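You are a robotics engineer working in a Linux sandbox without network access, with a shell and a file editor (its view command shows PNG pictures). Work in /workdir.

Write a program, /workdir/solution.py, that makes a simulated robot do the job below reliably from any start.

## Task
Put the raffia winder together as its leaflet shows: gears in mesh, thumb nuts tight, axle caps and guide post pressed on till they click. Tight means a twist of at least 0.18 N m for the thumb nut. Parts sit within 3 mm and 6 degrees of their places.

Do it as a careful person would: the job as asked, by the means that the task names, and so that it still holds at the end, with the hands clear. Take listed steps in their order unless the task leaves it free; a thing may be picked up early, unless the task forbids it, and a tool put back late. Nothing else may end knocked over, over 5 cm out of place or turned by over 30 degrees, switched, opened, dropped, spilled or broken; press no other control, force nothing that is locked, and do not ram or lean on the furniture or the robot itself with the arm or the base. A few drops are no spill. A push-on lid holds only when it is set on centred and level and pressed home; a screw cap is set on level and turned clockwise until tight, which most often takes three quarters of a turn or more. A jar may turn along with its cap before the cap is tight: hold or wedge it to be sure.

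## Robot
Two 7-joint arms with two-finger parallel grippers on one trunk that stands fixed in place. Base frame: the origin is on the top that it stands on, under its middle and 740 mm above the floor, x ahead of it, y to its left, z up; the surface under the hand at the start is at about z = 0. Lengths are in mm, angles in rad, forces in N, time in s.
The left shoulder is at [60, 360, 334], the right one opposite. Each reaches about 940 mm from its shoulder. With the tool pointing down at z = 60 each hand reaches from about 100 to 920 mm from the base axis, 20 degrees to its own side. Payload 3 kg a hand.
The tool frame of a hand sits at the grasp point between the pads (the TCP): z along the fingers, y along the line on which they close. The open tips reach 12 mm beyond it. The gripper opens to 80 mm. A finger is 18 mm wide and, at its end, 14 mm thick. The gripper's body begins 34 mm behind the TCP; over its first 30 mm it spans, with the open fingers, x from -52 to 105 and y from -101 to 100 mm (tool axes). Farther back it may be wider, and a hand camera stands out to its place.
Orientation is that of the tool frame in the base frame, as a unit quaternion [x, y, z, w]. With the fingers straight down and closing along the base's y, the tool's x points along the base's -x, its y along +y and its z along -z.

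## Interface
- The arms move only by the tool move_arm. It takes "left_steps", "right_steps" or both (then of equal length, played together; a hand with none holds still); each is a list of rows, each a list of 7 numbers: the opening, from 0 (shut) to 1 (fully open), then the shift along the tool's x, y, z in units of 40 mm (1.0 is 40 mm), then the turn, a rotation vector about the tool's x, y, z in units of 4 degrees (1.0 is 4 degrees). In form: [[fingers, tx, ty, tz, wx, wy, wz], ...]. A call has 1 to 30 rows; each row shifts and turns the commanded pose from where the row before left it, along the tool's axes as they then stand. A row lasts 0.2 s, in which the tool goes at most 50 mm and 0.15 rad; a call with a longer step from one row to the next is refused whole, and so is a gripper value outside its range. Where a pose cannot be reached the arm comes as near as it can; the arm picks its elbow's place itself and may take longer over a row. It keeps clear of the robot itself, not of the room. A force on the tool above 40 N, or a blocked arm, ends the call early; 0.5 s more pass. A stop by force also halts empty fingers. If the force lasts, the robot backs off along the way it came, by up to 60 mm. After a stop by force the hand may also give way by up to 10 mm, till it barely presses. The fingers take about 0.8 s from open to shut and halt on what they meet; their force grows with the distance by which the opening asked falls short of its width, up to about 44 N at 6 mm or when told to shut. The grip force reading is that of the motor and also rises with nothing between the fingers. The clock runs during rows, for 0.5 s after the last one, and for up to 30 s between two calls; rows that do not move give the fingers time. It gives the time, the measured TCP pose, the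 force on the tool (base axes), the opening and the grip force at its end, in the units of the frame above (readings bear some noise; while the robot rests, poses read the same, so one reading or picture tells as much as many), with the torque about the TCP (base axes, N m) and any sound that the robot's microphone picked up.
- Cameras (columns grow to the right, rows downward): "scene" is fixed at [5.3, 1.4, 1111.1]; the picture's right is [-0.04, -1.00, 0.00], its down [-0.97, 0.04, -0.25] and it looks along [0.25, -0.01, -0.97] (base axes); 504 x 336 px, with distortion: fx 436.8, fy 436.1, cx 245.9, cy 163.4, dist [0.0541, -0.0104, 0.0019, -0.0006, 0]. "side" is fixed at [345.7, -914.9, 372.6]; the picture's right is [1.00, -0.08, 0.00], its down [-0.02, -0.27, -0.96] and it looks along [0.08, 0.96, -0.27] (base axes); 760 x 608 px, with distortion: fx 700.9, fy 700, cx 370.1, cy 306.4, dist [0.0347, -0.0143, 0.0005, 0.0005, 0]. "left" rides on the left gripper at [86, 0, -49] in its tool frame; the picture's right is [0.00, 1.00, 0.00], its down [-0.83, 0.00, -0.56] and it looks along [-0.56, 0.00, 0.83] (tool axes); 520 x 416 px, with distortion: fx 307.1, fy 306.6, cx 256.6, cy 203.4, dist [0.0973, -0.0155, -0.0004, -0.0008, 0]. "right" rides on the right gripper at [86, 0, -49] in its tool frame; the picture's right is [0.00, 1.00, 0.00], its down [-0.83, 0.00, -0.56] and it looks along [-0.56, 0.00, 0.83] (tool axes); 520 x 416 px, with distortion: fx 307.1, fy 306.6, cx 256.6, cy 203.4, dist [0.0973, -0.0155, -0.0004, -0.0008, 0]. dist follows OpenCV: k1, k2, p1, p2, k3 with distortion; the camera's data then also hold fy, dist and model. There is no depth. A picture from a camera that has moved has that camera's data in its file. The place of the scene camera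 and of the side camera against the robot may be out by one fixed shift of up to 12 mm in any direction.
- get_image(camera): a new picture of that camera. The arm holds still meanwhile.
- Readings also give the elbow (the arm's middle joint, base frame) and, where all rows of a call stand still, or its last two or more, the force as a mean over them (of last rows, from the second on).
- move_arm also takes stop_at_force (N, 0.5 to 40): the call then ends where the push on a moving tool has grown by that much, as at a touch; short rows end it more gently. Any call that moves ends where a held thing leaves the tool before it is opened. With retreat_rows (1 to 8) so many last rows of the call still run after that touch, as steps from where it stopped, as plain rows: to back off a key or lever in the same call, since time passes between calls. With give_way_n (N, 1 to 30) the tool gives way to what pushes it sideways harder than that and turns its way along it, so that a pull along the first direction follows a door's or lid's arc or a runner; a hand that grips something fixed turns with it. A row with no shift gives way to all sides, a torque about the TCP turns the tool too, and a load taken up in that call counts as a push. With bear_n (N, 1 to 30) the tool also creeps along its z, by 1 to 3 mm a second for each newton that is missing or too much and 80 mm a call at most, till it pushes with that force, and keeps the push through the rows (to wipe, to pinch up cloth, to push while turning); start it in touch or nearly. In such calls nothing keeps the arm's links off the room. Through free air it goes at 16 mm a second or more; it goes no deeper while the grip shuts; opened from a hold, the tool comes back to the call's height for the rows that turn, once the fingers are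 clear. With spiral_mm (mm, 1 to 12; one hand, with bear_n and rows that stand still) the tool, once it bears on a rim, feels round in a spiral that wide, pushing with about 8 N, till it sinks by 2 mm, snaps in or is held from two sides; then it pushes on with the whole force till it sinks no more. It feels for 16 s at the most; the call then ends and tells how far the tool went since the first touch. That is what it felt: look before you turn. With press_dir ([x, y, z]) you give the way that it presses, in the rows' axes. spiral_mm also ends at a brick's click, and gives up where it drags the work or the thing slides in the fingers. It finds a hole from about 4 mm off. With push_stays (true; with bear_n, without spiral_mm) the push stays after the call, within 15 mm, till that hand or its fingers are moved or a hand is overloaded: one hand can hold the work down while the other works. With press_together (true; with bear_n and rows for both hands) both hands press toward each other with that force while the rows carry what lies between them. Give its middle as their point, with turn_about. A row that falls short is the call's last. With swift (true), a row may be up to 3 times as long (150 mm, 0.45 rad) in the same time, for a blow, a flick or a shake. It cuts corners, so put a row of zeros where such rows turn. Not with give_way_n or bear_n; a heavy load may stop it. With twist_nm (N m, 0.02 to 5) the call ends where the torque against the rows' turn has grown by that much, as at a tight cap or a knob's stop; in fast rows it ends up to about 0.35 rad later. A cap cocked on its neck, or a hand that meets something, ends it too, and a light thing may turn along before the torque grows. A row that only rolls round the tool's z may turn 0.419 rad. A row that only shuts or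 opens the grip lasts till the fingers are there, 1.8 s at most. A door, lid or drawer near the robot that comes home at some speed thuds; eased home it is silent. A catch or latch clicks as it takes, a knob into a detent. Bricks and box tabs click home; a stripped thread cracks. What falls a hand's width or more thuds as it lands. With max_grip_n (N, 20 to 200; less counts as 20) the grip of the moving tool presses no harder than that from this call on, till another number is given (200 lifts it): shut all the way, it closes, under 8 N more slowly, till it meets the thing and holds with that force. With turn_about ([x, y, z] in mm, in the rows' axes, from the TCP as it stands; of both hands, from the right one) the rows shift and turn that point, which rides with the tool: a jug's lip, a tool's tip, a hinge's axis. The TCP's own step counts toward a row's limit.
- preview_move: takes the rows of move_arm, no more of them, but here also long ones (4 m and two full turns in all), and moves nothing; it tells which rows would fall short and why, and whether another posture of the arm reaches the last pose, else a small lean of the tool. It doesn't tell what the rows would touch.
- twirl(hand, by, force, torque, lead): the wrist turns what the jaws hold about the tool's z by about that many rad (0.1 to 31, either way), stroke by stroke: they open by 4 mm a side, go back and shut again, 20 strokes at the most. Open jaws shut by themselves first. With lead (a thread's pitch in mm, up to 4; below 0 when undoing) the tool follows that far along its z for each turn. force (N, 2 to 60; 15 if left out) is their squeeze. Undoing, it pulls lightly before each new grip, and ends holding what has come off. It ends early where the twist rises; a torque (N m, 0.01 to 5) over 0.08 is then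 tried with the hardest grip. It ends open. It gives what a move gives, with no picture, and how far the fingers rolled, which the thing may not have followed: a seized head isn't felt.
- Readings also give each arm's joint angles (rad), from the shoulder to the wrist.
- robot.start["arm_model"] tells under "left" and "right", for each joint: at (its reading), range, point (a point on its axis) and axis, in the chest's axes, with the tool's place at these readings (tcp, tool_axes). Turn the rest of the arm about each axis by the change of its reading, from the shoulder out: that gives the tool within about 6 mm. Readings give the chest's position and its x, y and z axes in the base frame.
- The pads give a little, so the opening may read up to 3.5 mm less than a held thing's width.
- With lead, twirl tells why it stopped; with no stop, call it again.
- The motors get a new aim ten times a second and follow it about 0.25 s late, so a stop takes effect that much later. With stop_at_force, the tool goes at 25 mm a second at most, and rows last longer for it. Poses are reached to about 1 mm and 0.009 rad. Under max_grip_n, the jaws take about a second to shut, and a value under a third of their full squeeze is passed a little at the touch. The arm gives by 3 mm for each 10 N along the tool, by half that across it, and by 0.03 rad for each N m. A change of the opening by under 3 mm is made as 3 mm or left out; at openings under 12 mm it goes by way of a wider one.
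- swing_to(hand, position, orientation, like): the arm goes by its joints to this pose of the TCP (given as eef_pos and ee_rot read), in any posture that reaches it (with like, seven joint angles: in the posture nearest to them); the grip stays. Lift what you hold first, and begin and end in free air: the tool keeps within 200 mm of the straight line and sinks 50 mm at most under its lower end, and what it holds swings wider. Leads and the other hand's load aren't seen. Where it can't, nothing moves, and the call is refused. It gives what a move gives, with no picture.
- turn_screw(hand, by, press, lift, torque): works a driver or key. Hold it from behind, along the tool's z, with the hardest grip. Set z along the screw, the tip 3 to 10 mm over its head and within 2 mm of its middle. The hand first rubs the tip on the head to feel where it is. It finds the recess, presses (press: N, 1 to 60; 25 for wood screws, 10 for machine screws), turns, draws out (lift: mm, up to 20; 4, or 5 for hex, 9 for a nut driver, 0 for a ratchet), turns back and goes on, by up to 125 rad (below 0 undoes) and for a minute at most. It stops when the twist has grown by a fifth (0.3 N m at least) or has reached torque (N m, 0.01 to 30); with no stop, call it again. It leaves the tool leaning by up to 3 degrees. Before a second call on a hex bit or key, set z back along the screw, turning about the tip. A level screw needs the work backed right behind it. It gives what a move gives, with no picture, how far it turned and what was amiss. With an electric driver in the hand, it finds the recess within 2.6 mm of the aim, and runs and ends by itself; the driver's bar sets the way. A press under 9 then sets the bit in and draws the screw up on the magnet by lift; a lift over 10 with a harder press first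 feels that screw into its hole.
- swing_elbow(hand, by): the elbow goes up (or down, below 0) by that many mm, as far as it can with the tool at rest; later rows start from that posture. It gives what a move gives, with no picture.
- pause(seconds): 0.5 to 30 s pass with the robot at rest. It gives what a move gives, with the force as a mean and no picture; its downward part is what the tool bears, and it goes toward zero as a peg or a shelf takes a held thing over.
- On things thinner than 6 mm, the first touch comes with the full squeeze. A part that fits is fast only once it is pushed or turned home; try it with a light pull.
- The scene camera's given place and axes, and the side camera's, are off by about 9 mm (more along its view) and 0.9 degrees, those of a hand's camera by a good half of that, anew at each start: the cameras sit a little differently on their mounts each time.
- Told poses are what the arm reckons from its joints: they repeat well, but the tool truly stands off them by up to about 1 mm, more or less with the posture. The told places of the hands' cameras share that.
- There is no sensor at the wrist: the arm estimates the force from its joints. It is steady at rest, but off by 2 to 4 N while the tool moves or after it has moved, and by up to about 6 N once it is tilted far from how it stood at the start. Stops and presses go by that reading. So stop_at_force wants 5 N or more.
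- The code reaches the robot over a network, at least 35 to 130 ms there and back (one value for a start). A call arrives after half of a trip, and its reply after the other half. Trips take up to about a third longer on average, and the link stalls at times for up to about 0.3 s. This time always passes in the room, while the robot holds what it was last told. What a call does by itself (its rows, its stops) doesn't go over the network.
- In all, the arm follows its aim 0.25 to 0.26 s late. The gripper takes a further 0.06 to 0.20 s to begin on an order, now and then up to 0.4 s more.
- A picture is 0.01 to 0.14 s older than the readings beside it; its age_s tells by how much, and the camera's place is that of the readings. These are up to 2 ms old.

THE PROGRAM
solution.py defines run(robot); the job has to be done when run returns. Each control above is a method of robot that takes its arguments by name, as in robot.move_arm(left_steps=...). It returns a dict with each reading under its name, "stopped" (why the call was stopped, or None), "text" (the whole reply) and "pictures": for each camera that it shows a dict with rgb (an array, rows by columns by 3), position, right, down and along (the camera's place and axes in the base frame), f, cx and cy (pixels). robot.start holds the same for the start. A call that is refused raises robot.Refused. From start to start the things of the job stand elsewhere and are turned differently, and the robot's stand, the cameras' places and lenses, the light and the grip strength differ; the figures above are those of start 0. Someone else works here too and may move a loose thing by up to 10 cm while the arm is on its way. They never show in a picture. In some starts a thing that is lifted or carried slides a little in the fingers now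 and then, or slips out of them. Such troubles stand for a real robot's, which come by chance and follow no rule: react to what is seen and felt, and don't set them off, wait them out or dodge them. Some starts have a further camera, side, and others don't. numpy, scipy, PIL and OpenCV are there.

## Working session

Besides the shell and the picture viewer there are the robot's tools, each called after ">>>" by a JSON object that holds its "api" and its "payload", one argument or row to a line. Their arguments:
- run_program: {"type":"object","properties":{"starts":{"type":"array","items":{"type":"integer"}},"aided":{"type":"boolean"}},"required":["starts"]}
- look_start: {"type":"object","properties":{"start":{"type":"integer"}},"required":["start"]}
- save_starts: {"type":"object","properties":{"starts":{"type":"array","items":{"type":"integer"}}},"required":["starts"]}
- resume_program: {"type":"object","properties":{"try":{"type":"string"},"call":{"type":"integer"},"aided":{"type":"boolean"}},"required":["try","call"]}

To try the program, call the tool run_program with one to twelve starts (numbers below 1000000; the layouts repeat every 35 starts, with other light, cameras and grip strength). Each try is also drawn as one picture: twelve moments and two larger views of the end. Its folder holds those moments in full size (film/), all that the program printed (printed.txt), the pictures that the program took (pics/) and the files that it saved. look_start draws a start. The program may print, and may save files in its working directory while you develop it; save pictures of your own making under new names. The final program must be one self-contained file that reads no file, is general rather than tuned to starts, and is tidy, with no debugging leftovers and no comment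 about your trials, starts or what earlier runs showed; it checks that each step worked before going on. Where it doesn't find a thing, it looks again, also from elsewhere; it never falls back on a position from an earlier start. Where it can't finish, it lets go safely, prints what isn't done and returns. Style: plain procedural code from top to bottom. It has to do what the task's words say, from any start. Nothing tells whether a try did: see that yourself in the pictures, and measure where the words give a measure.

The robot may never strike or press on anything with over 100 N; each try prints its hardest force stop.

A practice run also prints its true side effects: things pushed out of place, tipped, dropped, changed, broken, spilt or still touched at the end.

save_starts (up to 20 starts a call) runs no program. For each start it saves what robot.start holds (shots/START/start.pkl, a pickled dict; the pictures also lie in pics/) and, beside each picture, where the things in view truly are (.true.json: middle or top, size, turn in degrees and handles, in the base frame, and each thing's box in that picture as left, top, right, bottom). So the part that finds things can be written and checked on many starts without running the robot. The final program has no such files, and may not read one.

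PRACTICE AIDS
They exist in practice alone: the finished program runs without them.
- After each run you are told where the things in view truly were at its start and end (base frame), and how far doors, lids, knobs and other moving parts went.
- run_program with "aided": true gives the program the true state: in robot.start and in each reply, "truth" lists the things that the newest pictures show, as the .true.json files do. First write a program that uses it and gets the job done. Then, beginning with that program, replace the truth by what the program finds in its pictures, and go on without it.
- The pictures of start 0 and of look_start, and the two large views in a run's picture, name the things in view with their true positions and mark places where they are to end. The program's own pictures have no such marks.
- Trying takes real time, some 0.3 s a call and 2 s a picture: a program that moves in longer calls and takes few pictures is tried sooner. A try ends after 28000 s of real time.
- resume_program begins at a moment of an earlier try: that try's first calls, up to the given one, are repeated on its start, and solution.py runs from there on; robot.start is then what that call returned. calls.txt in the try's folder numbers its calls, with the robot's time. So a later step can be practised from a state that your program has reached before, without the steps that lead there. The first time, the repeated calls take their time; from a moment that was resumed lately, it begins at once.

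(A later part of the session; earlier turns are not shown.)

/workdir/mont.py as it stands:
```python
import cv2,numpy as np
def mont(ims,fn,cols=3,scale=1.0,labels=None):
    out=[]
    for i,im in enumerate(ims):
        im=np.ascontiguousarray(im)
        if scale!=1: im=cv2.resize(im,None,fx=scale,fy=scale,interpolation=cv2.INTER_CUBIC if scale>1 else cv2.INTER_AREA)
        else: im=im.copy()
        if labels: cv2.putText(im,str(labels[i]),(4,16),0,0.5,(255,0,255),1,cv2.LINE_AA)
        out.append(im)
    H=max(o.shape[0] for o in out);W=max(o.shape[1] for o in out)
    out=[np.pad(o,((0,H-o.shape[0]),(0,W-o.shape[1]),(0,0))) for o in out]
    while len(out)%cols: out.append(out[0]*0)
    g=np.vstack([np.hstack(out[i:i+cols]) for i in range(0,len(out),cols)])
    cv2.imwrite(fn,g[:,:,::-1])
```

>>> {"api": "run_program", "payload": {
  "starts": [194,195,196,197,198,199,200,201,202,203,204,205],
  "aided": true
}}

```text
start 194: the program ran to its end; ended at 1569 s after 687 calls; force stops 0; side effects: none; picture: runs/048_start194/film.png
truly, at the start (base frame, mm): brass bush middle [331.0, 383.0, 5.0], turned 44.0 degrees; brass bush middle [476.0, -274.0, 5.0], turned 162.0 degrees; brass bush middle [338.0, -397.0, 5.0], turned -135.0 degrees; large gear middle [177.0, -492.0, 20.0], turned 103.0 degrees; small gear middle [448.0, -222.0, 20.0], turned -106.0 degrees; middle gear middle [165.0, -200.0, 9.0], turned 15.0 degrees; pillar middle [297.0, 57.0, 14.0], turned -132.0 degrees; pillar middle [140.0, 38.0, 14.0], turned -88.0 degrees; gear guard middle [500.0, -85.0, 15.0], turned -90.0 degrees; hand wheel middle [477.0, -419.0, 20.0], turned 54.0 degrees; reel middle [281.0, -126.0, 27.0], turned 149.0 degrees; card core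 middle [462.0, 217.0, 24.0], turned 51.0 degrees; top flange middle [172.0, 197.0, 9.0], turned -157.0 degrees; small raffia spool middle [366.0, 273.0, 25.0], turned -16.0 degrees; thumb nut middle [282.0, 7.0, 7.0], turned 81.0 degrees; thumb nut middle [369.0, -538.0, 7.0], turned 121.0 degrees
truly, at the end (base frame, mm): brass bush middle [385.0, -126.0, 23.0], turned 6.0 degrees; brass bush middle [385.0, -180.0, 23.0], turned -128.0 degrees; brass bush middle [385.0, -87.0, 23.0], turned -91.0 degrees; large gear middle [385.0, -180.0, 48.0], turned -171.0 degrees; small gear middle [385.0, -87.0, 48.0], turned -77.0 degrees; middle gear middle [385.0, -126.0, 37.0], turned -32.0 degrees; pillar middle [386.0, -33.0, 32.0], turned -117.0 degrees; pillar middle [385.0, -243.0, 32.0], turned -97.0 degrees; gear guard middle [386.0, -138.0, 49.0], turned -90.0 degrees; hand wheel middle [386.0, -180.0, 74.0], turned -81.0 degrees; reel middle [385.0, -87.0, 80.0], turned 14.0 degrees; card core middle [385.0, -87.0, 83.0], turned 141.0 degrees; top flange middle [385.0, -87.0, 115.0], turned -173.0 degrees; small raffia spool middle [385.0, 64.0, 43.0], turned -166.0 degrees; thumb nut middle [385.0, -33.0, 59.0], turned 157.0 degrees; thumb nut middle [385.0, -243.0, 59.0], turned -172.0 degrees
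The small gear has slipped from the fingers.
The wheel has slipped from the fingers.
The middle gear has slipped from the fingers.
The large gear has slipped from the fingers.
The reel has slipped from the fingers.
The core has slipped from the fingers.
The flange has slipped from the fingers.
The spool has slipped from the fingers.
The winder is put together.

start 195: the program ran to its end; ended at 2365 s after 722 calls; force stops 0; side effects: none; picture: runs/048_start195/film.png
truly, at the start (base frame, mm): brass bush middle [308.0, -88.0, 5.0], turned -85.0 degrees; brass bush middle [360.0, -310.0, 5.0], turned 5.0 degrees; brass bush middle [238.0, -107.0, 5.0], turned 166.0 degrees; large gear middle [158.0, -55.0, 20.0], turned 81.0 degrees; small gear middle [247.0, -339.0, 20.0], turned 3.0 degrees; middle gear middle [460.0, -283.0, 9.0], turned -29.0 degrees; pillar middle [290.0, 165.0, 14.0], turned 92.0 degrees; pillar middle [186.0, 62.0, 14.0], turned 35.0 degrees; gear guard middle [500.0, -35.0, 15.0], turned -90.0 degrees; hand wheel middle [376.0, -479.0, 20.0], turned -58.0 degrees; reel middle [156.0, 264.0, 27.0], turned -113.0 degrees; card core middle [295.0, 72.0, 24.0], turned 124.0 degrees; top flange middle [185.0, 133.0, 9.0], turned 60.0 degrees; small raffia spool middle [363.0, 243.0, 25.0], turned -173.0 degrees; thumb nut middle [448.0, 36.0, 7.0], turned -172.0 degrees; thumb nut middle [388.0, -365.0, 7.0], turned 6.0 degrees
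truly, at the end (base frame, mm): brass bush middle [385.0, -76.0, 23.0], turned 38.0 degrees; brass bush middle [385.0, -130.0, 23.0], turned 24.0 degrees; brass bush middle [385.0, -37.0, 23.0], turned -179.0 degrees; large gear middle [385.0, -130.0, 48.0], turned -3.0 degrees; small gear middle [385.0, -37.0, 48.0], turned 85.0 degrees; middle gear middle [385.0, -76.0, 37.0], turned -86.0 degrees; pillar middle [386.0, -193.0, 32.0], turned 95.0 degrees; pillar middle [385.0, 17.0, 32.0], turned 37.0 degrees; gear guard middle [386.0, -87.0, 49.0], turned -90.0 degrees; hand wheel middle [262.0, -147.0, 8.0], turned -109.0 degrees; reel middle [156.0, 264.0, 27.0], turned -113.0 degrees; card core middle [295.0, 72.0, 24.0], turned 124.0 degrees; top flange middle [185.0, 133.0, 9.0], turned 60.0 degrees; small raffia spool middle [363.0, 243.0, 25.0], turned -173.0 degrees; thumb nut middle [385.0, 17.0, 59.0], turned 93.0 degrees; thumb nut middle [385.0, -193.0, 59.0], turned 77.0 degrees
The small gear has slipped from the fingers.
The middle gear has slipped from the fingers.
The large gear has slipped from the fingers.
The wheel has slipped from the fingers.
Stopped: the wheel does not stay in the fingers. Not fitted: wheel, reel, core, flange, cap, cap, spool, post

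start 196: the program ran to its end; ended at 2036 s after 848 calls; force stops 0; side effects: none; picture: runs/048_start196/film.png
truly, at the start (base frame, mm): brass bush middle [355.0, 216.0, 5.0], turned 28.0 degrees; brass bush middle [218.0, -313.0, 5.0], turned 96.0 degrees; brass bush middle [233.0, -58.0, 5.0], turned -12.0 degrees; large gear middle [103.0, -214.0, 20.0], turned -65.0 degrees; small gear middle [242.0, -112.0, 20.0], turned -18.0 degrees; middle gear middle [206.0, -498.0, 9.0], turned -65.0 degrees; pillar middle [226.0, 252.0, 14.0], turned -47.0 degrees; pillar middle [96.0, 67.0, 14.0], turned 19.0 degrees; gear guard middle [450.0, -85.0, 15.0], turned -90.0 degrees; hand wheel middle [475.0, -376.0, 20.0], turned 28.0 degrees; reel middle [289.0, 164.0, 27.0], turned 20.0 degrees; card core middle [282.0, 364.0, 24.0], turned 48.0 degrees; top flange middle [393.0, 325.0, 9.0], turned -155.0 degrees; small raffia spool middle [437.0, 169.0, 25.0], turned 132.0 degrees; thumb nut middle [292.0, -305.0, 7.0], turned -78.0 degrees; thumb nut middle [250.0, -412.0, 7.0], turned -62.0 degrees
truly, at the end (base frame, mm): brass bush middle [335.0, -87.0, 23.0], turned -41.0 degrees; brass bush middle [335.0, -180.0, 23.0], turned 113.0 degrees; brass bush middle [335.0, -126.0, 23.0], turned 54.0 degrees; large gear middle [335.0, -180.0, 48.0], turned -87.0 degrees; small gear middle [335.0, -87.0, 48.0], turned -90.0 degrees; middle gear middle [335.0, -126.0, 37.0], turned -47.0 degrees; pillar middle [335.0, -243.0, 32.0], turned -64.0 degrees; pillar middle [335.0, -33.0, 32.0], turned -115.0 degrees; gear guard middle [335.0, -138.0, 49.0], turned -90.0 degrees; hand wheel middle [335.0, -180.0, 74.0], turned -87.0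 degrees; reel middle [335.0, -87.0, 80.0], turned -90.0 degrees; card core middle [335.0, -87.0, 83.0], turned -121.0 degrees; top flange middle [335.0, -87.0, 115.0], turned -139.0 degrees; small raffia spool middle [336.0, 64.0, 43.0], turned -88.0 degrees; thumb nut middle [335.0, -243.0, 59.0], turned -52.0 degrees; thumb nut middle [335.0, -33.0, 59.0], turned 73.0 degrees
The small gear has slipped from the fingers.
The middle gear has slipped from the fingers.
The large gear has slipped from the fingers.
The wheel has slipped from the fingers.
The reel has slipped from the fingers.
The core has slipped from the fingers.
The flange has slipped from the fingers.
The spool has slipped from the fingers.
The winder is put together.

start 197: the program ran to its end; ended at 6243 s after 2497 calls; force stops 0; side effects: none; picture: runs/048_start197/film.png
truly, at the start (base frame, mm): brass bush middle [152.0, 15.0, 5.0], turned 34.0 degrees; brass bush middle [229.0, -352.0, 5.0], turned -140.0 degrees; brass bush middle [376.0, -343.0, 5.0], turned -112.0 degrees; large gear middle [485.0, -537.0, 20.0], turned -57.0 degrees; small gear middle [225.0, 130.0, 20.0], turned -7.0 degrees; middle gear middle [95.0, -79.0, 9.0], turned 34.0 degrees; pillar middle [105.0, -208.0, 14.0], turned 47.0 degrees; pillar middle [305.0, 109.0, 14.0], turned 135.0 degrees; gear guard middle [450.0, -135.0, 15.0], turned -90.0 degrees; hand wheel middle [354.0, -420.0, 20.0], turned 1.0 degrees; reel middle [382.0, 119.0, 27.0], turned 26.0 degrees; card core middle [217.0, -124.0, 24.0], turned 12.0 degrees; top flange middle [308.0, 282.0, 9.0], turned -28.0 degrees; small raffia spool middle [399.0, 232.0, 25.0], turned -107.0 degrees; thumb nut middle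 [221.0, -74.0, 7.0], turned 4.0 degrees; thumb nut middle [228.0, -178.0, 7.0], turned -165.0 degrees
truly, at the end (base frame, mm): brass bush middle [335.0, -137.0, 23.0], turned 24.0 degrees; brass bush middle [335.0, -230.0, 23.0], turned 175.0 degrees; brass bush middle [335.0, -176.0, 23.0], turned -112.0 degrees; large gear middle [335.0, -230.0, 48.0], turned 175.0 degrees; small gear middle [335.0, -137.0, 48.0], turned -103.0 degrees; middle gear middle [335.0, -176.0, 37.0], turned 118.0 degrees; pillar middle [335.0, -293.0, 32.0], turned 30.0 degrees; pillar middle [335.0, -83.0, 32.0], turned 135.0 degrees; gear guard middle [335.0, -189.0, 49.0], turned -90.0 degrees; hand wheel middle [502.0, -253.0, 9.0], turned -61.0 degrees; reel middle [382.0, 119.0, 27.0], turned 26.0 degrees; card core middle [217.0, -124.0, 24.0], turned 12.0 degrees; top flange middle [308.0, 282.0, 9.0], turned -28.0 degrees; small raffia spool middle [399.0, 232.0, 25.0], turned -107.0 degrees; thumb nut middle [335.0, -293.0, 59.0], turned -16.0 degrees; thumb nut middle [335.0, -83.0, 59.0], turned -143.0 degrees
The bush has slipped from the fingers.
The small gear has slipped from the fingers.
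The middle gear has slipped from the fingers.
The large gear has slipped from the fingers.
The wheel has slipped from the fingers.
Stopped: no wheel is to be seen. Not fitted: wheel, reel, core, flange, cap, cap, spool, post

start 198: the program ran to its end; ended at 1749 s after 697 calls; force stops 0; side effects: none; picture: runs/048_start198/film.png
truly, at the start (base frame, mm): brass bush middle [449.0, 109.0, 5.0], turned -95.0 degrees; brass bush middle [407.0, -80.0, 5.0], turned 43.0 degrees; brass bush middle [420.0, -234.0, 5.0], turned 15.0 degrees; large gear middle [474.0, -333.0, 20.0], turned 164.0 degrees; small gear middle [272.0, -257.0, 20.0], turned 155.0 degrees; middle gear middle [123.0, -229.0, 9.0], turned 12.0 degrees; pillar middle [344.0, 249.0, 14.0], turned -3.0 degrees; pillar middle [398.0, 256.0, 14.0], turned -180.0 degrees; gear guard middle [450.0, -35.0, 15.0], turned -90.0 degrees; hand wheel middle [169.0, -440.0, 20.0], turned 92.0 degrees; reel middle [167.0, -8.0, 27.0], turned 101.0 degrees; card core middle [236.0, -32.0, 24.0], turned -82.0 degrees; top flange middle [179.0, 141.0, 9.0], turned 174.0 degrees; small raffia spool middle [218.0, 368.0, 25.0], turned 138.0 degrees; thumb nut middle [216.0, -233.0, 7.0], turned 67.0 degrees; thumb nut middle [391.0, -131.0, 7.0], turned 176.0 degrees
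truly, at the end (base frame, mm): brass bush middle [335.0, -130.0, 23.0], turned -110.0 degrees; brass bush middle [335.0, -76.0, 23.0], turned -18.0 degrees; brass bush middle [335.0, -37.0, 23.0], turned 71.0 degrees; large gear middle [335.0, -130.0, 48.0], turned -173.0 degrees; small gear middle [335.0, -37.0, 48.0], turned -75.0 degrees; middle gear middle [335.0, -76.0, 37.0], turned 80.0 degrees; pillar middle [335.0, 17.0, 32.0], turned 57.0 degrees; pillar middle [335.0, -194.0, 32.0], turned 129.0 degrees; gear guard middle [335.0, -88.0, 49.0], turned -90.0 degrees; hand wheel middle [335.0, -130.0, 74.0], turned -83.0 degrees; reel middle [335.0, -37.0, 80.0], turned -167.0 degrees; card core middle [335.0, -37.0, 83.0], turned -39.0 degrees; top flange middle [335.0, -37.0, 115.0], turned 12.0 degrees; small raffia spool middle [334.0, 113.0, 43.0], turned 125.0 degrees; thumb nut middle [335.0, -193.0, 59.0], turned 76.0 degrees; thumb nut middle [335.0, 17.0, 59.0], turned -82.0 degrees
The small gear has slipped from the fingers.
The middle gear has slipped from the fingers.
The large gear has slipped from the fingers.
The wheel has slipped from the fingers.
The reel has slipped from the fingers.
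The core has slipped from the fingers.
The flange has slipped from the fingers.
The spool has slipped from the fingers.
The winder is put together.

start 199: the program ran to its end; ended at 4519 s after 1600 calls; force stops 0; side effects: none; picture: runs/048_start199/film.png
truly, at the start (base frame, mm): brass bush middle [219.0, 34.0, 5.0], turned 92.0 degrees; brass bush middle [180.0, 276.0, 5.0], turned -8.0 degrees; brass bush middle [285.0, 84.0, 5.0], turned -38.0 degrees; large gear middle [78.0, -137.0, 20.0], turned -152.0 degrees; small gear middle [308.0, -52.0, 20.0], turned -146.0 degrees; middle gear middle [311.0, -172.0, 9.0], turned -153.0 degrees; pillar middle [496.0, 446.0, 14.0], turned -69.0 degrees; pillar middle [268.0, 305.0, 14.0], turned 20.0 degrees; gear guard middle [500.0, 165.0, 15.0], turned -90.0 degrees; hand wheel middle [483.0, -167.0, 20.0], turned 78.0 degrees; reel middle [236.0, 383.0, 27.0], turned -102.0 degrees; card core middle [250.0, 203.0, 24.0], turned 146.0 degrees; top flange middle [388.0, 410.0, 9.0], turned 133.0 degrees; small raffia spool middle [421.0, 555.0, 25.0], turned 119.0 degrees; thumb nut middle [481.0, -36.0, 7.0], turned 13.0 degrees; thumb nut middle [597.0, -147.0, 7.0], turned 39.0 degrees
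truly, at the end (base frame, mm): brass bush middle [385.0, 163.0, 23.0], turned 77.0 degrees; brass bush middle [385.0, 70.0, 23.0], turned -54.0 degrees; brass bush middle [385.0, 124.0, 23.0], turned -38.0 degrees; large gear middle [385.0, 70.0, 48.0], turned -97.0 degrees; small gear middle [385.0, 163.0, 48.0], turned 77.0 degrees; middle gear middle [385.0, 124.0, 37.0], turned -172.0 degrees; pillar middle [385.0, 217.0, 32.0], turned -70.0 degrees; pillar middle [385.0, 7.0, 32.0], turned -53.0 degrees; gear guard middle [385.0, 112.0, 49.0], turned -90.0 degrees; hand wheel middle [539.0, -63.0, 8.0], turned -89.0 degrees; reel middle [236.0, 383.0, 27.0], turned -102.0 degrees; card core middle [255.0, 192.0, 24.0], turned 147.0 degrees; top flange middle [388.0, 410.0, 9.0], turned 133.0 degrees; small raffia spool middle [421.0, 555.0, 25.0], turned 119.0 degrees; thumb nut middle [385.0, 217.0, 59.0], turned -42.0 degrees; thumb nut middle [385.0, 7.0, 59.0], turned 169.0 degrees
The core has slipped from the fingers.
The small gear has slipped from the fingers.
The middle gear has slipped from the fingers.
The large gear has slipped from the fingers.
The wheel has slipped from the fingers.
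Stopped: the wheel does not stay in the fingers. Not fitted: wheel, reel, core, flange, cap, cap, spool, post

start 200: the program ran to its end; ended at 1122 s after 511 calls; force stops 0; side effects: none; picture: runs/048_start200/film.png
truly, at the start (base frame, mm): brass bush middle [311.0, 111.0, 5.0], turned 141.0 degrees; brass bush middle [229.0, 17.0, 5.0], turned -75.0 degrees; brass bush middle [288.0, -473.0, 5.0], turned -14.0 degrees; large gear middle [185.0, -441.0, 20.0], turned 91.0 degrees; small gear middle [197.0, -147.0, 20.0], turned 38.0 degrees; middle gear middle [233.0, -556.0, 9.0], turned -67.0 degrees; pillar middle [443.0, -185.0, 14.0], turned -113.0 degrees; pillar middle [300.0, -10.0, 14.0], turned 16.0 degrees; gear guard middle [500.0, -135.0, 15.0], turned -90.0 degrees; hand wheel middle [477.0, -353.0, 20.0], turned 1.0 degrees; reel middle [190.0, 173.0, 27.0], turned 5.0 degrees; card core middle [375.0, 93.0, 24.0], turned -24.0 degrees; top flange middle [340.0, 215.0, 9.0], turned -24.0 degrees; small raffia spool middle [303.0, -122.0, 25.0], turned -23.0 degrees; thumb nut middle [497.0, -456.0, 7.0], turned 156.0 degrees; thumb nut middle [182.0, -228.0, 7.0], turned 154.0 degrees
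truly, at the end (base frame, mm): brass bush middle [385.0, -176.0, 23.0], turned -38.0 degrees; brass bush middle [385.0, -137.0, 23.0], turned -106.0 degrees; brass bush middle [385.0, -230.0, 23.0], turned 69.0 degrees; large gear middle [185.0, -441.0, 20.0], turned 91.0 degrees; small gear middle [440.0, -118.0, 14.0], turned -11.0 degrees; middle gear middle [233.0, -556.0, 9.0], turned -67.0 degrees; pillar middle [443.0, -185.0, 14.0], turned -113.0 degrees; pillar middle [300.0, -10.0, 14.0], turned 16.0 degrees; gear guard middle [488.0, -135.0, 15.0], turned -89.0 degrees; hand wheel middle [477.0, -353.0, 20.0], turned 1.0 degrees; reel middle [190.0, 173.0, 27.0], turned 5.0 degrees; card core middle [375.0, 93.0, 24.0], turned -24.0 degrees; top flange middle [340.0, 215.0, 9.0], turned -24.0 degrees; small raffia spool middle [303.0, -122.0, 25.0], turned -23.0 degrees; thumb nut middle [497.0, -456.0, 7.0], turned 156.0 degrees; thumb nut middle [182.0, -228.0, 7.0], turned 154.0 degrees
The small gear has slipped from the fingers.
Stopped: no small gear is to be seen. Not fitted: small gear, middle gear, large gear, pillar, pillar, guard, nut, nut, wheel, reel, core, flange, cap, cap, spool, post

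start 201: the program ran to its end; ended at 2365 s after 985 calls; force stops 1, the hardest at 40 N; side effects: none; picture: runs/048_start201/film.png
truly, at the start (base frame, mm): brass bush middle [302.0, -143.0, 5.0], turned 114.0 degrees; brass bush middle [459.0, 32.0, 5.0], turned -27.0 degrees; brass bush middle [374.0, 306.0, 5.0], turned 165.0 degrees; large gear middle [142.0, 45.0, 20.0], turned -64.0 degrees; small gear middle [260.0, 202.0, 20.0], turned 47.0 degrees; middle gear middle [298.0, 84.0, 9.0], turned 75.0 degrees; pillar middle [314.0, 200.0, 14.0], turned -151.0 degrees; pillar middle [472.0, 309.0, 14.0], turned 89.0 degrees; gear guard middle [500.0, 65.0, 15.0], turned -90.0 degrees; hand wheel middle [436.0, -216.0, 20.0], turned 14.0 degrees; reel middle [319.0, 373.0, 27.0], turned -173.0 degrees; card core middle [310.0, 506.0, 24.0], turned 142.0 degrees; top flange middle [156.0, 151.0, 9.0], turned -135.0 degrees; small raffia spool middle [174.0, 253.0, 25.0], turned 21.0 degrees; thumb nut middle [334.0, -216.0, 7.0], turned -108.0 degrees; thumb nut middle [159.0, -46.0, 7.0], turned -167.0 degrees
truly, at the end (base frame, mm): 
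The small gear has slipped from the fingers.
The middle gear has slipped from the fingers.
The large gear has slipped from the fingers.
The wheel has slipped from the fingers.
The reel has slipped from the fingers.
The core has slipped from the fingers.
The flange has slipped from the fingers.
The spool has slipped from the fingers.
The winder is put together.

start 202: the program ran to its end; ended at 1285 s after 623 calls; force stops 0; side effects: wn small is still touched; picture: runs/048_start202/film.png
truly, at the start (base frame, mm): brass bush middle [461.0, 71.0, 5.0], turned -17.0 degrees; brass bush middle [110.0, 84.0, 5.0], turned 106.0 degrees; brass bush middle [479.0, -100.0, 5.0], turned -171.0 degrees; large gear middle [418.0, -273.0, 20.0], turned -22.0 degrees; small gear middle [144.0, -168.0, 20.0], turned -153.0 degrees; middle gear middle [271.0, 93.0, 9.0], turned 93.0 degrees; pillar middle [477.0, 318.0, 14.0], turned -102.0 degrees; pillar middle [318.0, 36.0, 14.0], turned 80.0 degrees; gear guard middle [500.0, 65.0, 15.0], turned -90.0 degrees; hand wheel middle [130.0, -57.0, 20.0], turned 159.0 degrees; reel middle [316.0, 281.0, 27.0], turned -39.0 degrees; card core middle [97.0, 223.0, 24.0], turned -165.0 degrees; top flange middle [180.0, 144.0, 9.0], turned 111.0 degrees; small raffia spool middle [365.0, 410.0, 25.0], turned -57.0 degrees; thumb nut middle [281.0, 168.0, 7.0], turned 167.0 degrees; thumb nut middle [429.0, -153.0, 7.0], turned 112.0 degrees
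truly, at the end (base frame, mm): brass bush middle [385.0, -30.0, 23.0], turned 112.0 degrees; brass bush middle [385.0, 24.0, 23.0], turned 51.0 degrees; brass bush middle [385.0, 63.0, 23.0], turned -159.0 degrees; large gear middle [418.0, -273.0, 20.0], turned -22.0 degrees; small gear middle [140.0, -307.0, 14.0], turned -121.0 degrees; middle gear middle [271.0, 93.0, 9.0], turned 93.0 degrees; pillar middle [477.0, 318.0, 14.0], turned -102.0 degrees; pillar middle [318.0, 36.0, 14.0], turned 80.0 degrees; gear guard middle [240.0, -20.0, 3.0], turned -60.0 degrees; hand wheel middle [130.0, -57.0, 20.0], turned 159.0 degrees; reel middle [316.0, 281.0, 27.0], turned -39.0 degrees; card core middle [97.0, 223.0, 24.0], turned -165.0 degrees; top flange middle [180.0, 144.0, 9.0], turned 111.0 degrees; small raffia spool middle [365.0, 410.0, 25.0], turned -57.0 degrees; thumb nut middle [281.0, 168.0, 7.0], turned 167.0 degrees; thumb nut middle [429.0, -153.0, 7.0], turned 112.0 degrees
The small gear has slipped from the fingers.
Stopped: no small gear is to be seen. Not fitted: small gear, middle gear, large gear, pillar, pillar, guard, nut, nut, wheel, reel, core, flange, cap, cap, spool, post

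start 203: the program ran to its end; ended at 2241 s after 1048 calls; force stops 0; side effects: none; picture: runs/048_start203/film.png
truly, at the start (base frame, mm): brass bush middle [482.0, 27.0, 5.0], turned 157.0 degrees; brass bush middle [220.0, 350.0, 5.0], turned -7.0 degrees; brass bush middle [224.0, -213.0, 5.0], turned -21.0 degrees; large gear middle [291.0, 51.0, 20.0], turned 12.0 degrees; small gear middle [263.0, -272.0, 20.0], turned -95.0 degrees; middle gear middle [335.0, -229.0, 9.0], turned -153.0 degrees; pillar middle [450.0, 181.0, 14.0], turned 103.0 degrees; pillar middle [417.0, 339.0, 14.0], turned -31.0 degrees; gear guard middle [500.0, 65.0, 15.0], turned -90.0 degrees; hand wheel middle [149.0, 114.0, 20.0], turned 83.0 degrees; reel middle [332.0, 347.0, 27.0], turned -16.0 degrees; card core middle [426.0, 443.0, 24.0], turned 69.0 degrees; top flange middle [211.0, 240.0, 9.0], turned -87.0 degrees; small raffia spool middle [515.0, 379.0, 25.0], turned -92.0 degrees; thumb nut middle [261.0, 168.0, 7.0], turned -169.0 degrees; thumb nut middle [512.0, -186.0, 7.0], turned -179.0 degrees
truly, at the end (base frame, mm): brass bush middle [385.0, -30.0, 23.0], turned 108.0 degrees; brass bush middle [385.0, 24.0, 23.0], turned -70.0 degrees; brass bush middle [385.0, 63.0, 23.0], turned -22.0 degrees; large gear middle [313.0, 16.0, 29.0], turned -42.0 degrees; small gear middle [385.0, 63.0, 48.0], turned 97.0 degrees; middle gear middle [385.0, 24.0, 37.0], turned 40.0 degrees; pillar middle [450.0, 181.0, 14.0], turned 103.0 degrees; pillar middle [417.0, 339.0, 14.0], turned -31.0 degrees; gear guard middle [240.0, -82.0, 3.0], turned -45.0 degrees; hand wheel middle [149.0, 114.0, 20.0], turned 83.0 degrees; reel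 middle [332.0, 347.0, 27.0], turned -16.0 degrees; card core middle [426.0, 443.0, 24.0], turned 69.0 degrees; top flange middle [211.0, 240.0, 9.0], turned -87.0 degrees; small raffia spool middle [515.0, 379.0, 25.0], turned -92.0 degrees; thumb nut middle [261.0, 168.0, 7.0], turned -169.0 degrees; thumb nut middle [512.0, -186.0, 7.0], turned -179.0 degrees
The small gear has slipped from the fingers.
The middle gear has slipped from the fingers.
The large gear has slipped from the fingers.
Stopped: no large gear is to be seen. Not fitted: large gear, pillar, pillar, guard, nut, nut, wheel, reel, core, flange, cap, cap, spool, post

start 204: the program ran to its end; ended at 1939 s after 831 calls; force stops 2, the hardest at 40 N; side effects: none; picture: runs/048_start204/film.png
truly, at the start (base frame, mm): brass bush middle [298.0, 149.0, 5.0], turned -153.0 degrees; brass bush middle [470.0, -131.0, 5.0], turned 3.0 degrees; brass bush middle [449.0, 73.0, 5.0], turned 126.0 degrees; large gear middle [143.0, -195.0, 20.0], turned -4.0 degrees; small gear middle [240.0, -106.0, 20.0], turned -161.0 degrees; middle gear middle [214.0, 21.0, 9.0], turned 15.0 degrees; pillar middle [297.0, 272.0, 14.0], turned 10.0 degrees; pillar middle [276.0, 9.0, 14.0], turned 159.0 degrees; gear guard middle [500.0, 15.0, 15.0], turned -90.0 degrees; hand wheel middle [350.0, -408.0, 20.0], turned -174.0 degrees; reel middle [458.0, 339.0, 27.0], turned -93.0 degrees; card core middle [228.0, 210.0, 24.0], turned 109.0 degrees; top flange middle [281.0, 378.0, 9.0], turned 99.0 degrees; small raffia spool middle [468.0, 470.0, 25.0], turned -127.0 degrees; thumb nut middle [417.0, -336.0, 7.0], turned 15.0 degrees; thumb nut middle [411.0, -267.0, 7.0],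 turned 114.0 degrees
truly, at the end (base frame, mm): brass bush middle [385.0, 13.0, 23.0], turned 158.0 degrees; brass bush middle [385.0, -80.0, 23.0], turned 22.0 degrees; brass bush middle [385.0, -26.0, 23.0], turned -10.0 degrees; large gear middle [385.0, -80.0, 48.0], turned 1.0 degrees; small gear middle [385.0, 13.0, 48.0], turned -81.0 degrees; middle gear middle [385.0, -26.0, 37.0], turned -49.0 degrees; pillar middle [385.0, -143.0, 32.0], turned 11.0 degrees; pillar middle [385.0, 68.0, 32.0], turned 99.0 degrees; gear guard middle [385.0, -37.0, 49.0], turned -90.0 degrees; hand wheel middle [386.0, -79.0, 74.0], turned -89.0 degrees; reel middle [385.0, 13.0, 80.0], turned -79.0 degrees; card core middle [385.0, 12.0, 83.0], turned 144.0 degrees; top flange middle [385.0, 13.0, 115.0], turned -134.0 degrees; small raffia spool middle [385.0, 163.0, 43.0], turned -149.0 degrees; thumb nut middle [385.0, -143.0, 59.0], turned 9.0 degrees; thumb nut middle [385.0, 67.0, 59.0], turned 143.0 degrees
The small gear has slipped from the fingers.
The middle gear has slipped from the fingers.
The large gear has slipped from the fingers.
The wheel has slipped from the fingers.
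The reel has slipped from the fingers.
The core has slipped from the fingers.
The flange has slipped from the fingers.
The spool has slipped from the fingers.
The winder is put together.

start 205: the program ran to its end; ended at 1551 s after 668 calls; force stops 0; side effects: none; picture: runs/048_start205/film.png
truly, at the start (base frame, mm): brass bush middle [229.0, 164.0, 5.0], turned -114.0 degrees; brass bush middle [477.0, -57.0, 5.0], turned 64.0 degrees; brass bush middle [301.0, -37.0, 5.0], turned 142.0 degrees; large gear middle [120.0, -90.0, 20.0], turned 98.0 degrees; small gear middle [250.0, 428.0, 20.0], turned -59.0 degrees; middle gear middle [397.0, -171.0, 9.0], turned 17.0 degrees; pillar middle [342.0, 399.0, 14.0], turned -116.0 degrees; pillar middle [515.0, 455.0, 14.0], turned -76.0 degrees; gear guard middle [500.0, 165.0, 15.0], turned -90.0 degrees; hand wheel middle [180.0, 19.0, 20.0], turned 91.0 degrees; reel middle [296.0, 165.0, 27.0], turned 6.0 degrees; card core middle [557.0, 518.0, 24.0], turned 73.0 degrees; top flange middle [407.0, 401.0, 9.0], turned -15.0 degrees; small raffia spool middle [351.0, 498.0, 25.0], turned 135.0 degrees; thumb nut middle [302.0, -124.0, 7.0], turned -103.0 degrees; thumb nut middle [120.0, -232.0, 7.0], turned -110.0 degrees
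truly, at the end (base frame, mm): brass bush middle [385.0, 70.0, 23.0], turned -113.0 degrees; brass bush middle [385.0, 124.0, 23.0], turned 35.0 degrees; brass bush middle [385.0, 163.0, 23.0], turned -133.0 degrees; large gear middle [385.0, 70.0, 48.0], turned 179.0 degrees; small gear middle [385.0, 163.0, 48.0], turned 79.0 degrees; middle gear middle [385.0, 124.0, 37.0], turned -40.0 degrees; pillar middle [385.0, 7.0, 32.0], turned 171.0 degrees; pillar middle [385.0, 217.0, 32.0], turned 9.0 degrees; gear guard middle [385.0, 111.0, 49.0], turned -90.0 degrees; hand wheel middle [385.0, 70.0, 74.0], turned -91.0 degrees; reel middle [385.0, 163.0, 80.0], turned 79.0 degrees; card core middle [384.0, 163.0, 83.0], turned -60.0 degrees; top flange middle [385.0, 163.0, 115.0], turned -25.0 degrees; small raffia spool middle [384.0, 313.0, 43.0], turned 131.0 degrees; thumb nut middle [385.0, 7.0, 59.0], turned -104.0 degrees; thumb nut middle [385.0, 217.0, 59.0], turned -77.0 degrees
The small gear has slipped from the fingers.
The flange has slipped from the fingers.
The middle gear has slipped from the fingers.
The large gear has slipped from the fingers.
The wheel has slipped from the fingers.
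The reel has slipped from the fingers.
The core has slipped from the fingers.
The core has slipped from the fingers.
The spool has slipped from the fingers.
The winder is put together.
```

```bash
cd /workdir; python nm.py 048; f(){ sed -n "/===== $2/,\$p" runs/048_start$1/dev.txt | grep -v "swing\|ELBOW\|PREVIEW" | sed 's/row [0-9]* ([a-z]* hand): the //g' | cut -c1-150 | head -$3; }; f 195 11 24; echo; f 199 11 20; echo; f 197 11 30
```

```text
048_start194 small gear@118:searchx4 | middle gear@200:search | large gear@237:search | pillar@279:pickFx6 | reel@436:searchx2 | core@499:search | flange@530:search | spool@632:search
048_start195 small gear@113:search | middle gear@154:search | large gear@186:search,pickF | guard@249:pickF | nut@306:grip-0.01 | wheel@353:searchx16,pickFx29
048_start196 small gear@129:searchx2 | middle gear@212:search | large gear@260:search | pillar@294:prev | wheel@456:search | reel@485:searchx2 | core@559:searchx5,downFx2 | spool@723:searchx4,downF,pickF
048_start197 bush@98:slip,search | small gear@163:search | middle gear@198:caught | large gear@216:searchx17,prevx66,pickFx17,shove | guard@2044:pickFx2 | wheel@2168:searchx4,pickFx2,shove,prevx24
048_start198 small gear@133:caught | middle gear@148:search | large gear@186:caught | guard@231:pickFx2,search | wheel@395:search | reel@424:searchx4 | flange@553:searchx2 | spool@658:search
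048_start199 bush@99:search | small gear@141:search | middle gear@170:search | large gear@208:search | guard@272:pickF | wheel@366:searchx30,shove,pickFx28,prevx2
048_start200 small gear@122:searchx5,pickF,shovex3
048_start201 small gear@120:search | middle gear@159:search | large gear@193:search,grip0.21 | wheel@542:search | reel@576:searchx3 | core@798:search | flange@837:search | spool@946:search
048_start202 small gear@112:searchx4,shove
048_start203 bush@229:searchx2 | small gear@407:searchx3 | middle gear@475:search | large gear@515:searchx4,pickFx4
048_start204 small gear@118:searchx4,prevx6,pickF,shove | middle gear@403:search | large gear@435:search | wheel@586:search | reel@624:searchx2,pickF | core@692:search | flange@725:search | spool@810:caught
048_start205 small gear@115:pickF,searchx2 | middle gear@171:search | large gear@205:search | guard@271:pickF | wheel@379:search | reel@415:search | core@461:searchx5,downF,slip | spool@628:search
[340] ===== 11 wheel t 809.8
[346] pick wheel [ 375.8 -478.5   -0. ] r338 y111 t0 ro0 score 0.77 True w 69.9 err [-0.2  0.5 -1. ] tilt 0 yawerr -0.3
[348] DROP wheel [ 386.  -129.9  131.3] kit [  1.1 -95.1 131.3] 25
[353] on pin [ 0.3 -0.1 -1. ] yaw 125.9 match 0.19 err [123.2  17.1  63.7] tilt 151 yawerr -35.1
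[353] on pin [-0.2  0.   6. ] yaw 125.0 match 0.18 err [122.7  17.2  70.7] tilt 151 yawerr -36.0
[353] on pin [-0.2 -0.   5. ] yaw 125.2 match 0.17 err [122.7  17.1  69.7] tilt 151 yawerr -35.8
[353] stuck False
[353] caught False
[353] search ['wheel'] []
[356] found [([274.0, -147.0, 34.0], 153, 0.64, 'err [5.  4.6 8.9] tilt 151 yawerr -11.1')]
[364] pick wheel [ 274.4 -146.7   33.8] l548 y37 t-15 ro0 score 0.64 False LEAN 153 w 79.8 err [5.  4.6 8.9] tilt 151 yawerr -11.1
[364] search ['wheel'] []
[380] found [([267.0, -137.0, 34.0], 153, 0.53, 'err [1.9 2.1 8.8] tilt 151 yawerr -3.3')]
[389] pick cap [243.3 -32.2  -1.9] l430 y5 t0 ro0 score 0.88 True w 16.8 
[392] grip 0.69 moved [-0.3  0.  -0.5] [ 0.  0. -0.] 
[393]   move_ l [199.9  40.1  13.1] F [ 0.5 -1.3  0.5] Mz 0.13 w 16.8 | force on the tool changed by as much as was asked; the comman | 
[395] set down True [200.   40.3  58.4] l349 y36 t0 ro-0
[399] pick wheel [ 266.1 -134.9   33.6] l540 y-45 t12 ro0 score 0.54 False LEAN 153 w 80.0 err [7.9 4.4 8.7] tilt 151 yawerr -44.9
[403] pick wheel [ 266.1 -134.9   33.6] l539 y-177 t-15 ro-0 score 0.54 False LEAN 153 w 80.0 err [7.9 4.4 8.7] tilt 151 yawerr -44.9
[403] search ['wheel'] []
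[415] found [([267.0, -137.0, 34.0], 153, 0.55, 'err [1.7 2.  8.8] tilt 151 yawerr -3.4')]
[423] pick wheel [ 266.8 -134.2   33.6] l540 y-45 t12 ro0 score 0.52 False LEAN 153 w 80.0 err [7.7 4.7 8.7] tilt 151 yawerr 38.4
[427] pick wheel [ 266.8 -134.2   33.6] l539 y-183 t-15 ro0 score 0.52 False LEAN 153 w 80.0 err [7.7 4.7 8.7] tilt 151 yawerr 38.4
[427] search ['wheel'] []

[353] ===== 11 wheel t 855.1
[359] pick wheel [ 483.8 -167.7    0.1] r464 y-70 t0 ro0 score 0.75 True w 69.9 err [ 0.8 -0.7 -0.9] tilt 0 yawerr 0.7
[361] DROP wheel [424.6  11.6 130.9] kit [  39.7 -153.3  130.9] 0
[366] on pin [ 0.  -0.1  2.1] yaw -37.0 match 0.13 err [-141.    92.8   66.8] tilt 151 yawerr -31.0
[366] on pin [ 0.1 -0.4 12.3] yaw -5.8 match 0.13 err [-140.9   92.6   77. ] tilt 151 yawerr 0.2
[366] on pin [ 0.3 -0.  21.4] yaw 128.3 match 0.17 err [-140.7   93.    86.1] tilt 151 yawerr 44.3
[366] stuck False
[366] caught False
[366] search ['wheel'] []
[373] found [([517.0, -12.0, 34.0], 153, 0.56, 'err [-6.3  3.   8.8] tilt 151 yawerr 23.3')]
[381] shove True wheel
[381] search ['wheel'] []
[539] found [([535.0, -53.0, 34.0], 153, 0.46, 'err [-2.7  1.6  8.7] tilt 151 yawerr 6.5')]
[544] pick wheel [535.1 -52.9  33.6] r564 y65 t-28 ro0 score 0.46 False LEAN 153 w 80.0 err [-2.7  1.6  8.7] tilt 151 yawerr 6.5
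[544] search ['wheel'] []
[703] found [([536.0, -53.0, 34.0], 153, 0.49, 'err [-2.3  1.6  8.7] tilt 151 yawerr 6.3')]
[708] pick wheel [535.6 -52.9  33.6] r564 y65 t-28 ro0 score 0.49 False LEAN 153 w 80.0 err [-2.3  1.6  8.7] tilt 151 yawerr 6.3
[708] search ['wheel'] []
[714] found [([537.0, -52.0, 34.0], 153, 0.61, 'err [-1.   2.7  8.8] tilt 151 yawerr 4.4')]
[719] pick wheel [537.2 -51.7  33.7] r566 y63 t-28 ro0 score 0.61 False LEAN 153 w 80.0 err [-1.   2.7  8.8] tilt 151 yawerr 4.4

[2155] ===== 11 wheel t 5616.6
[2161] pick wheel [ 354.2 -419.3   -0.4] r300 y71 t12 ro0 score 0.85 True w 70.1 err [ 0.2  0.7 -1.4] tilt 0 yawerr -0.4
[2163] DROP wheel [ 351.8 -273.1  130. ] kit [  16.3 -138.   130. ] 12
[2168] on pin [0.6 0.3 2.1] yaw 143.2 match 0.17 err [-165.9   23.1   65.8] tilt 150 yawerr 24.2
[2168] on pin [-0.   0.  12.3] yaw 141.7 match 0.18 err [-166.6   22.9   76. ] tilt 150 yawerr 22.7
[2168] on pin [-0.   0.  12.3] yaw 141.7 match 0.18 err [-166.6   22.9   76. ] tilt 150 yawerr 22.7
[2168] stuck False
[2168] caught False
[2168] search ['wheel'] []
[2171] found [([490.0, -250.0, 34.0], 153, 0.65, 'err [-3.8  2.8  7.9] tilt 150 yawerr -29.1')]
[2174] pick wheel [ 490.  -250.3   33.8] r446 y-14 t0 ro0 score 0.65 False LEAN 153 w 79.9 err [-4.3  6.5  7.9] tilt 150 yawerr -2.7
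[2177] pick wheel [ 491.1 -252.2   33.7] r442 y12 t0 ro0 score 0.42 False LEAN 153 w 79.9 err [-4.9  7.   7.8] tilt 150 yawerr 17.0
[2177] search [] [('wheel', np.float64(0.42))]
[2180] found [([493.0, -253.0, 34.0], 153, 0.55, 'err [-4.7  7.2  7.8] tilt 150 yawerr 32.1')]
[2180] shove False wheel
[2180] search ['wheel'] []
[2336] found []
[2336] search ['wheel'] []
[2494] found []
[2497] end t 6243.2 cpu 2114
```

```bash
cd /workdir; ls; wc -l src/*; ls runs | tail -30; cat tv.py; cat mk.py; cat ed.py
```

```text
__pycache__
ba0.py
ba1.py
bak_047
cams.pkl
cmp.py
dev.py
ds.pkl
ds1.py
ds2.py
ds3.py
ds4.py
ds5.py
ds6.py
ds7.py
ds8.py
ds_39.pkl
ds_64.pkl
ed.py
evf.py
ex.py
ex2.py
extra.py
extra_drop.py
extra_drop2.py
extra_lay.py
extra_long.py
extra_post.py
extra_post2.py
extra_post3.py
fing.pkl
fing.py
fing2.py
fix24.pkl
fv.py
gg.py
hard.py
kin.py
leaflets.pkl
lf.py
lib0.py
mech.py
mk.py
mk.sh
mont.py
nm.py
obs.py
pd.py
pd2.py
pd3.py
pics
pm.py
pr.sh
q.py
q2.py
reach.py
rs.py
runs
sh.py
shots
sim.py
solution.py
src
st.py
st0.py
st2.py
start0
t.py
t1.py
t2.py
tv.py
v
v1.py
v2.py
v3.py
v4.py
v5.py
vis0.py
vis1.py
   357 src/a_head.py
   251 src/b_vision.py
   269 src/c_detect.py
   304 src/d_motion.py
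   159 src/e_map.py
   421 src/f_parts.py
   310 src/g_steps.py
  2071 total
045_start171
045_start172
045_start193
045_start207
045_start242
046_start163
047_start175
047_start176
047_start177
047_start179
047_start181
047_start182
047_start184
047_start185
047_start186
047_start187
047_start188
047_start190
048_start194
048_start195
048_start196
048_start197
048_start198
048_start199
048_start200
048_start201
048_start202
048_start203
048_start204
048_start205
import os,pickle,json,time,sys
exec(''.join(open('src/'+f).read() for f in sorted(os.listdir('src')) if f.endswith('.py')))
from mont import mont
np.set_printoptions(suppress=True,precision=2,linewidth=200)
def truth(s):
    return json.load(open(f'shots/{s%35}/pics/000_scene.true.json'))['things']
def truekit(s):
    g=[x for x in truth(s) if x['name']=='gear guard'][0];R=turn(z=g['yaw']+90)
    return np.array([*g['centre'][:2],0])-R@[115,0,0],R
def toolpose(r,h): return np.array(r[h+'_eef_pos'],float),Rotation.from_quat(r[h+'_ee_rot']).as_matrix()
def lview(l):
    h=l['hand']
    v=make_view(l['pic']) if h=='scene' else make_view(l['pic'],toolpose(l['r'],h),l['r'][h+'_grip_width'])
    v['rgb']=l['pic']['rgb'];v['name']=l['name'];v['hand']=h;return v
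def draw(v,X,scale=1,col=(0,255,0),im=None):
    if im is None: im=cv2.resize(v['rgb'],None,fx=scale,fy=scale,interpolation=cv2.INTER_CUBIC)
    for u in project(v,X): cv2.circle(im,(int(round((u[0]+.5)*scale-.5)),int(round((u[1]+.5)*scale-.5))),int(scale>1.4),col,-1)
    return im
def drawthing(v,kind,pose,scale=1,im=None,col=(0,255,0)):
    return draw(v,placed(pose,edges_in(v,kind,pose)[0]),scale,col,im)
NAME={'brass bush':'bush','hand wheel':'wheel','card core':'core','top flange':'flange','small raffia spool':'spool','thumb nut':'nut','gear guard':'guard'}
def trueparts(T):
    out=[]
    for x in T:
        k=NAME.get(x['name'],x['name'])
        if k in SHAPES: out.append(dict(kind=k,pose=upright([*x['centre'][:2],x['foot_top_z'][0]],x['yaw']+(11.25 if k=='middle gear' else 90 if k=='guard' else 0)),tilt=x['tilt']))
    return out
def loadlog(run): return pickle.load(open(f'runs/{run}/log.pkl','rb'))
def sview(l,final=None):
    """view as the program saw it, with state restored"""
    state.clear(); state['elusive']=set(); state.update(pickle.loads(l['state'])); state['reading']=l['r']
    if final: state['fix']=final['fix']
    h=l['hand']; v=make_view(l['pic'],opening=l['r'][h+'_grip_width']); v['tool']=compose(v['told'],inverse(state['mount'][h]))
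    v=corrected(v,state['fix'][h]); v['rgb']=l['pic']['rgb']; v['name']=l['name']; v['hand']=h; return v
def nview(run,l):
    """view with state restored and the camera calibrated anew"""
    F=pickle.load(open('fix24.pkl','rb'));s=int(run.split('start')[1])
    if not run.startswith('024'): return sview(l)
    v=sview(l,dict(fix={h:F[s,h][0] for h in HANDS}));state['kit']={h:F[s,h][1] for h in HANDS};return v
def crop(v,im,centre,scale,half=110):
    u=(project(v,np.array(centre))*scale).astype(int);h=int(half*scale)
    im=np.pad(im,((h,h),(h,h),(0,0)));u=np.clip(u,0,[im.shape[1]-2*h,im.shape[0]-2*h]);return im[u[1]:u[1]+2*h,u[0]:u[0]+2*h]
def nearest_truth(l,kind,pos):
    T=l['truth'];T=T['things'] if isinstance(T,dict) else T or []
    T=[x for x in T if NAME.get(x['name'],x['name'])==kind]
    return min(T,key=lambda x:np.linalg.norm(np.array(x['centre'])-pos)) if T else None
# python mk.py [until] [run_dir step] ; extra.py is appended when present and EXTRA=1
import sys,os,base64,pickle
src=''.join(open('src/'+f).read() for f in sorted(os.listdir('src')) if f.endswith('.py'))
if sys.argv[1:2]==['final']: open('solution.py','w').write(src); sys.exit()
until=int(sys.argv[1]) if len(sys.argv)>1 else 99
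res=''
if len(sys.argv)>3:
    b=open(f'runs/{sys.argv[2]}/state_{sys.argv[3]}.pkl','rb').read();res=base64.b64encode(b).decode();print('resume at call',pickle.loads(b)['n'])
extra=open('extra.py').read() if os.environ.get('EXTRA') else ''
open('solution.py','w').write(src+extra+open('dev.py').read()+f'\nUNTIL={until}\nRESUME={res!r}\n'+("DEV['verbose']=1\n" if os.environ.get('V') else ''))
def sub(f,old,new):
    s=open('/workdir/src/'+f).read(); assert old in s,(f,old); open('/workdir/src/'+f,'w').write(s.replace(old,new))
def between(f,a,b,new):
    s=open('/workdir/src/'+f).read(); i=s.index(a); j=s.index(b,i) if b else len(s); open('/workdir/src/'+f,'w').write(s[:i]+new+s[j:])
```

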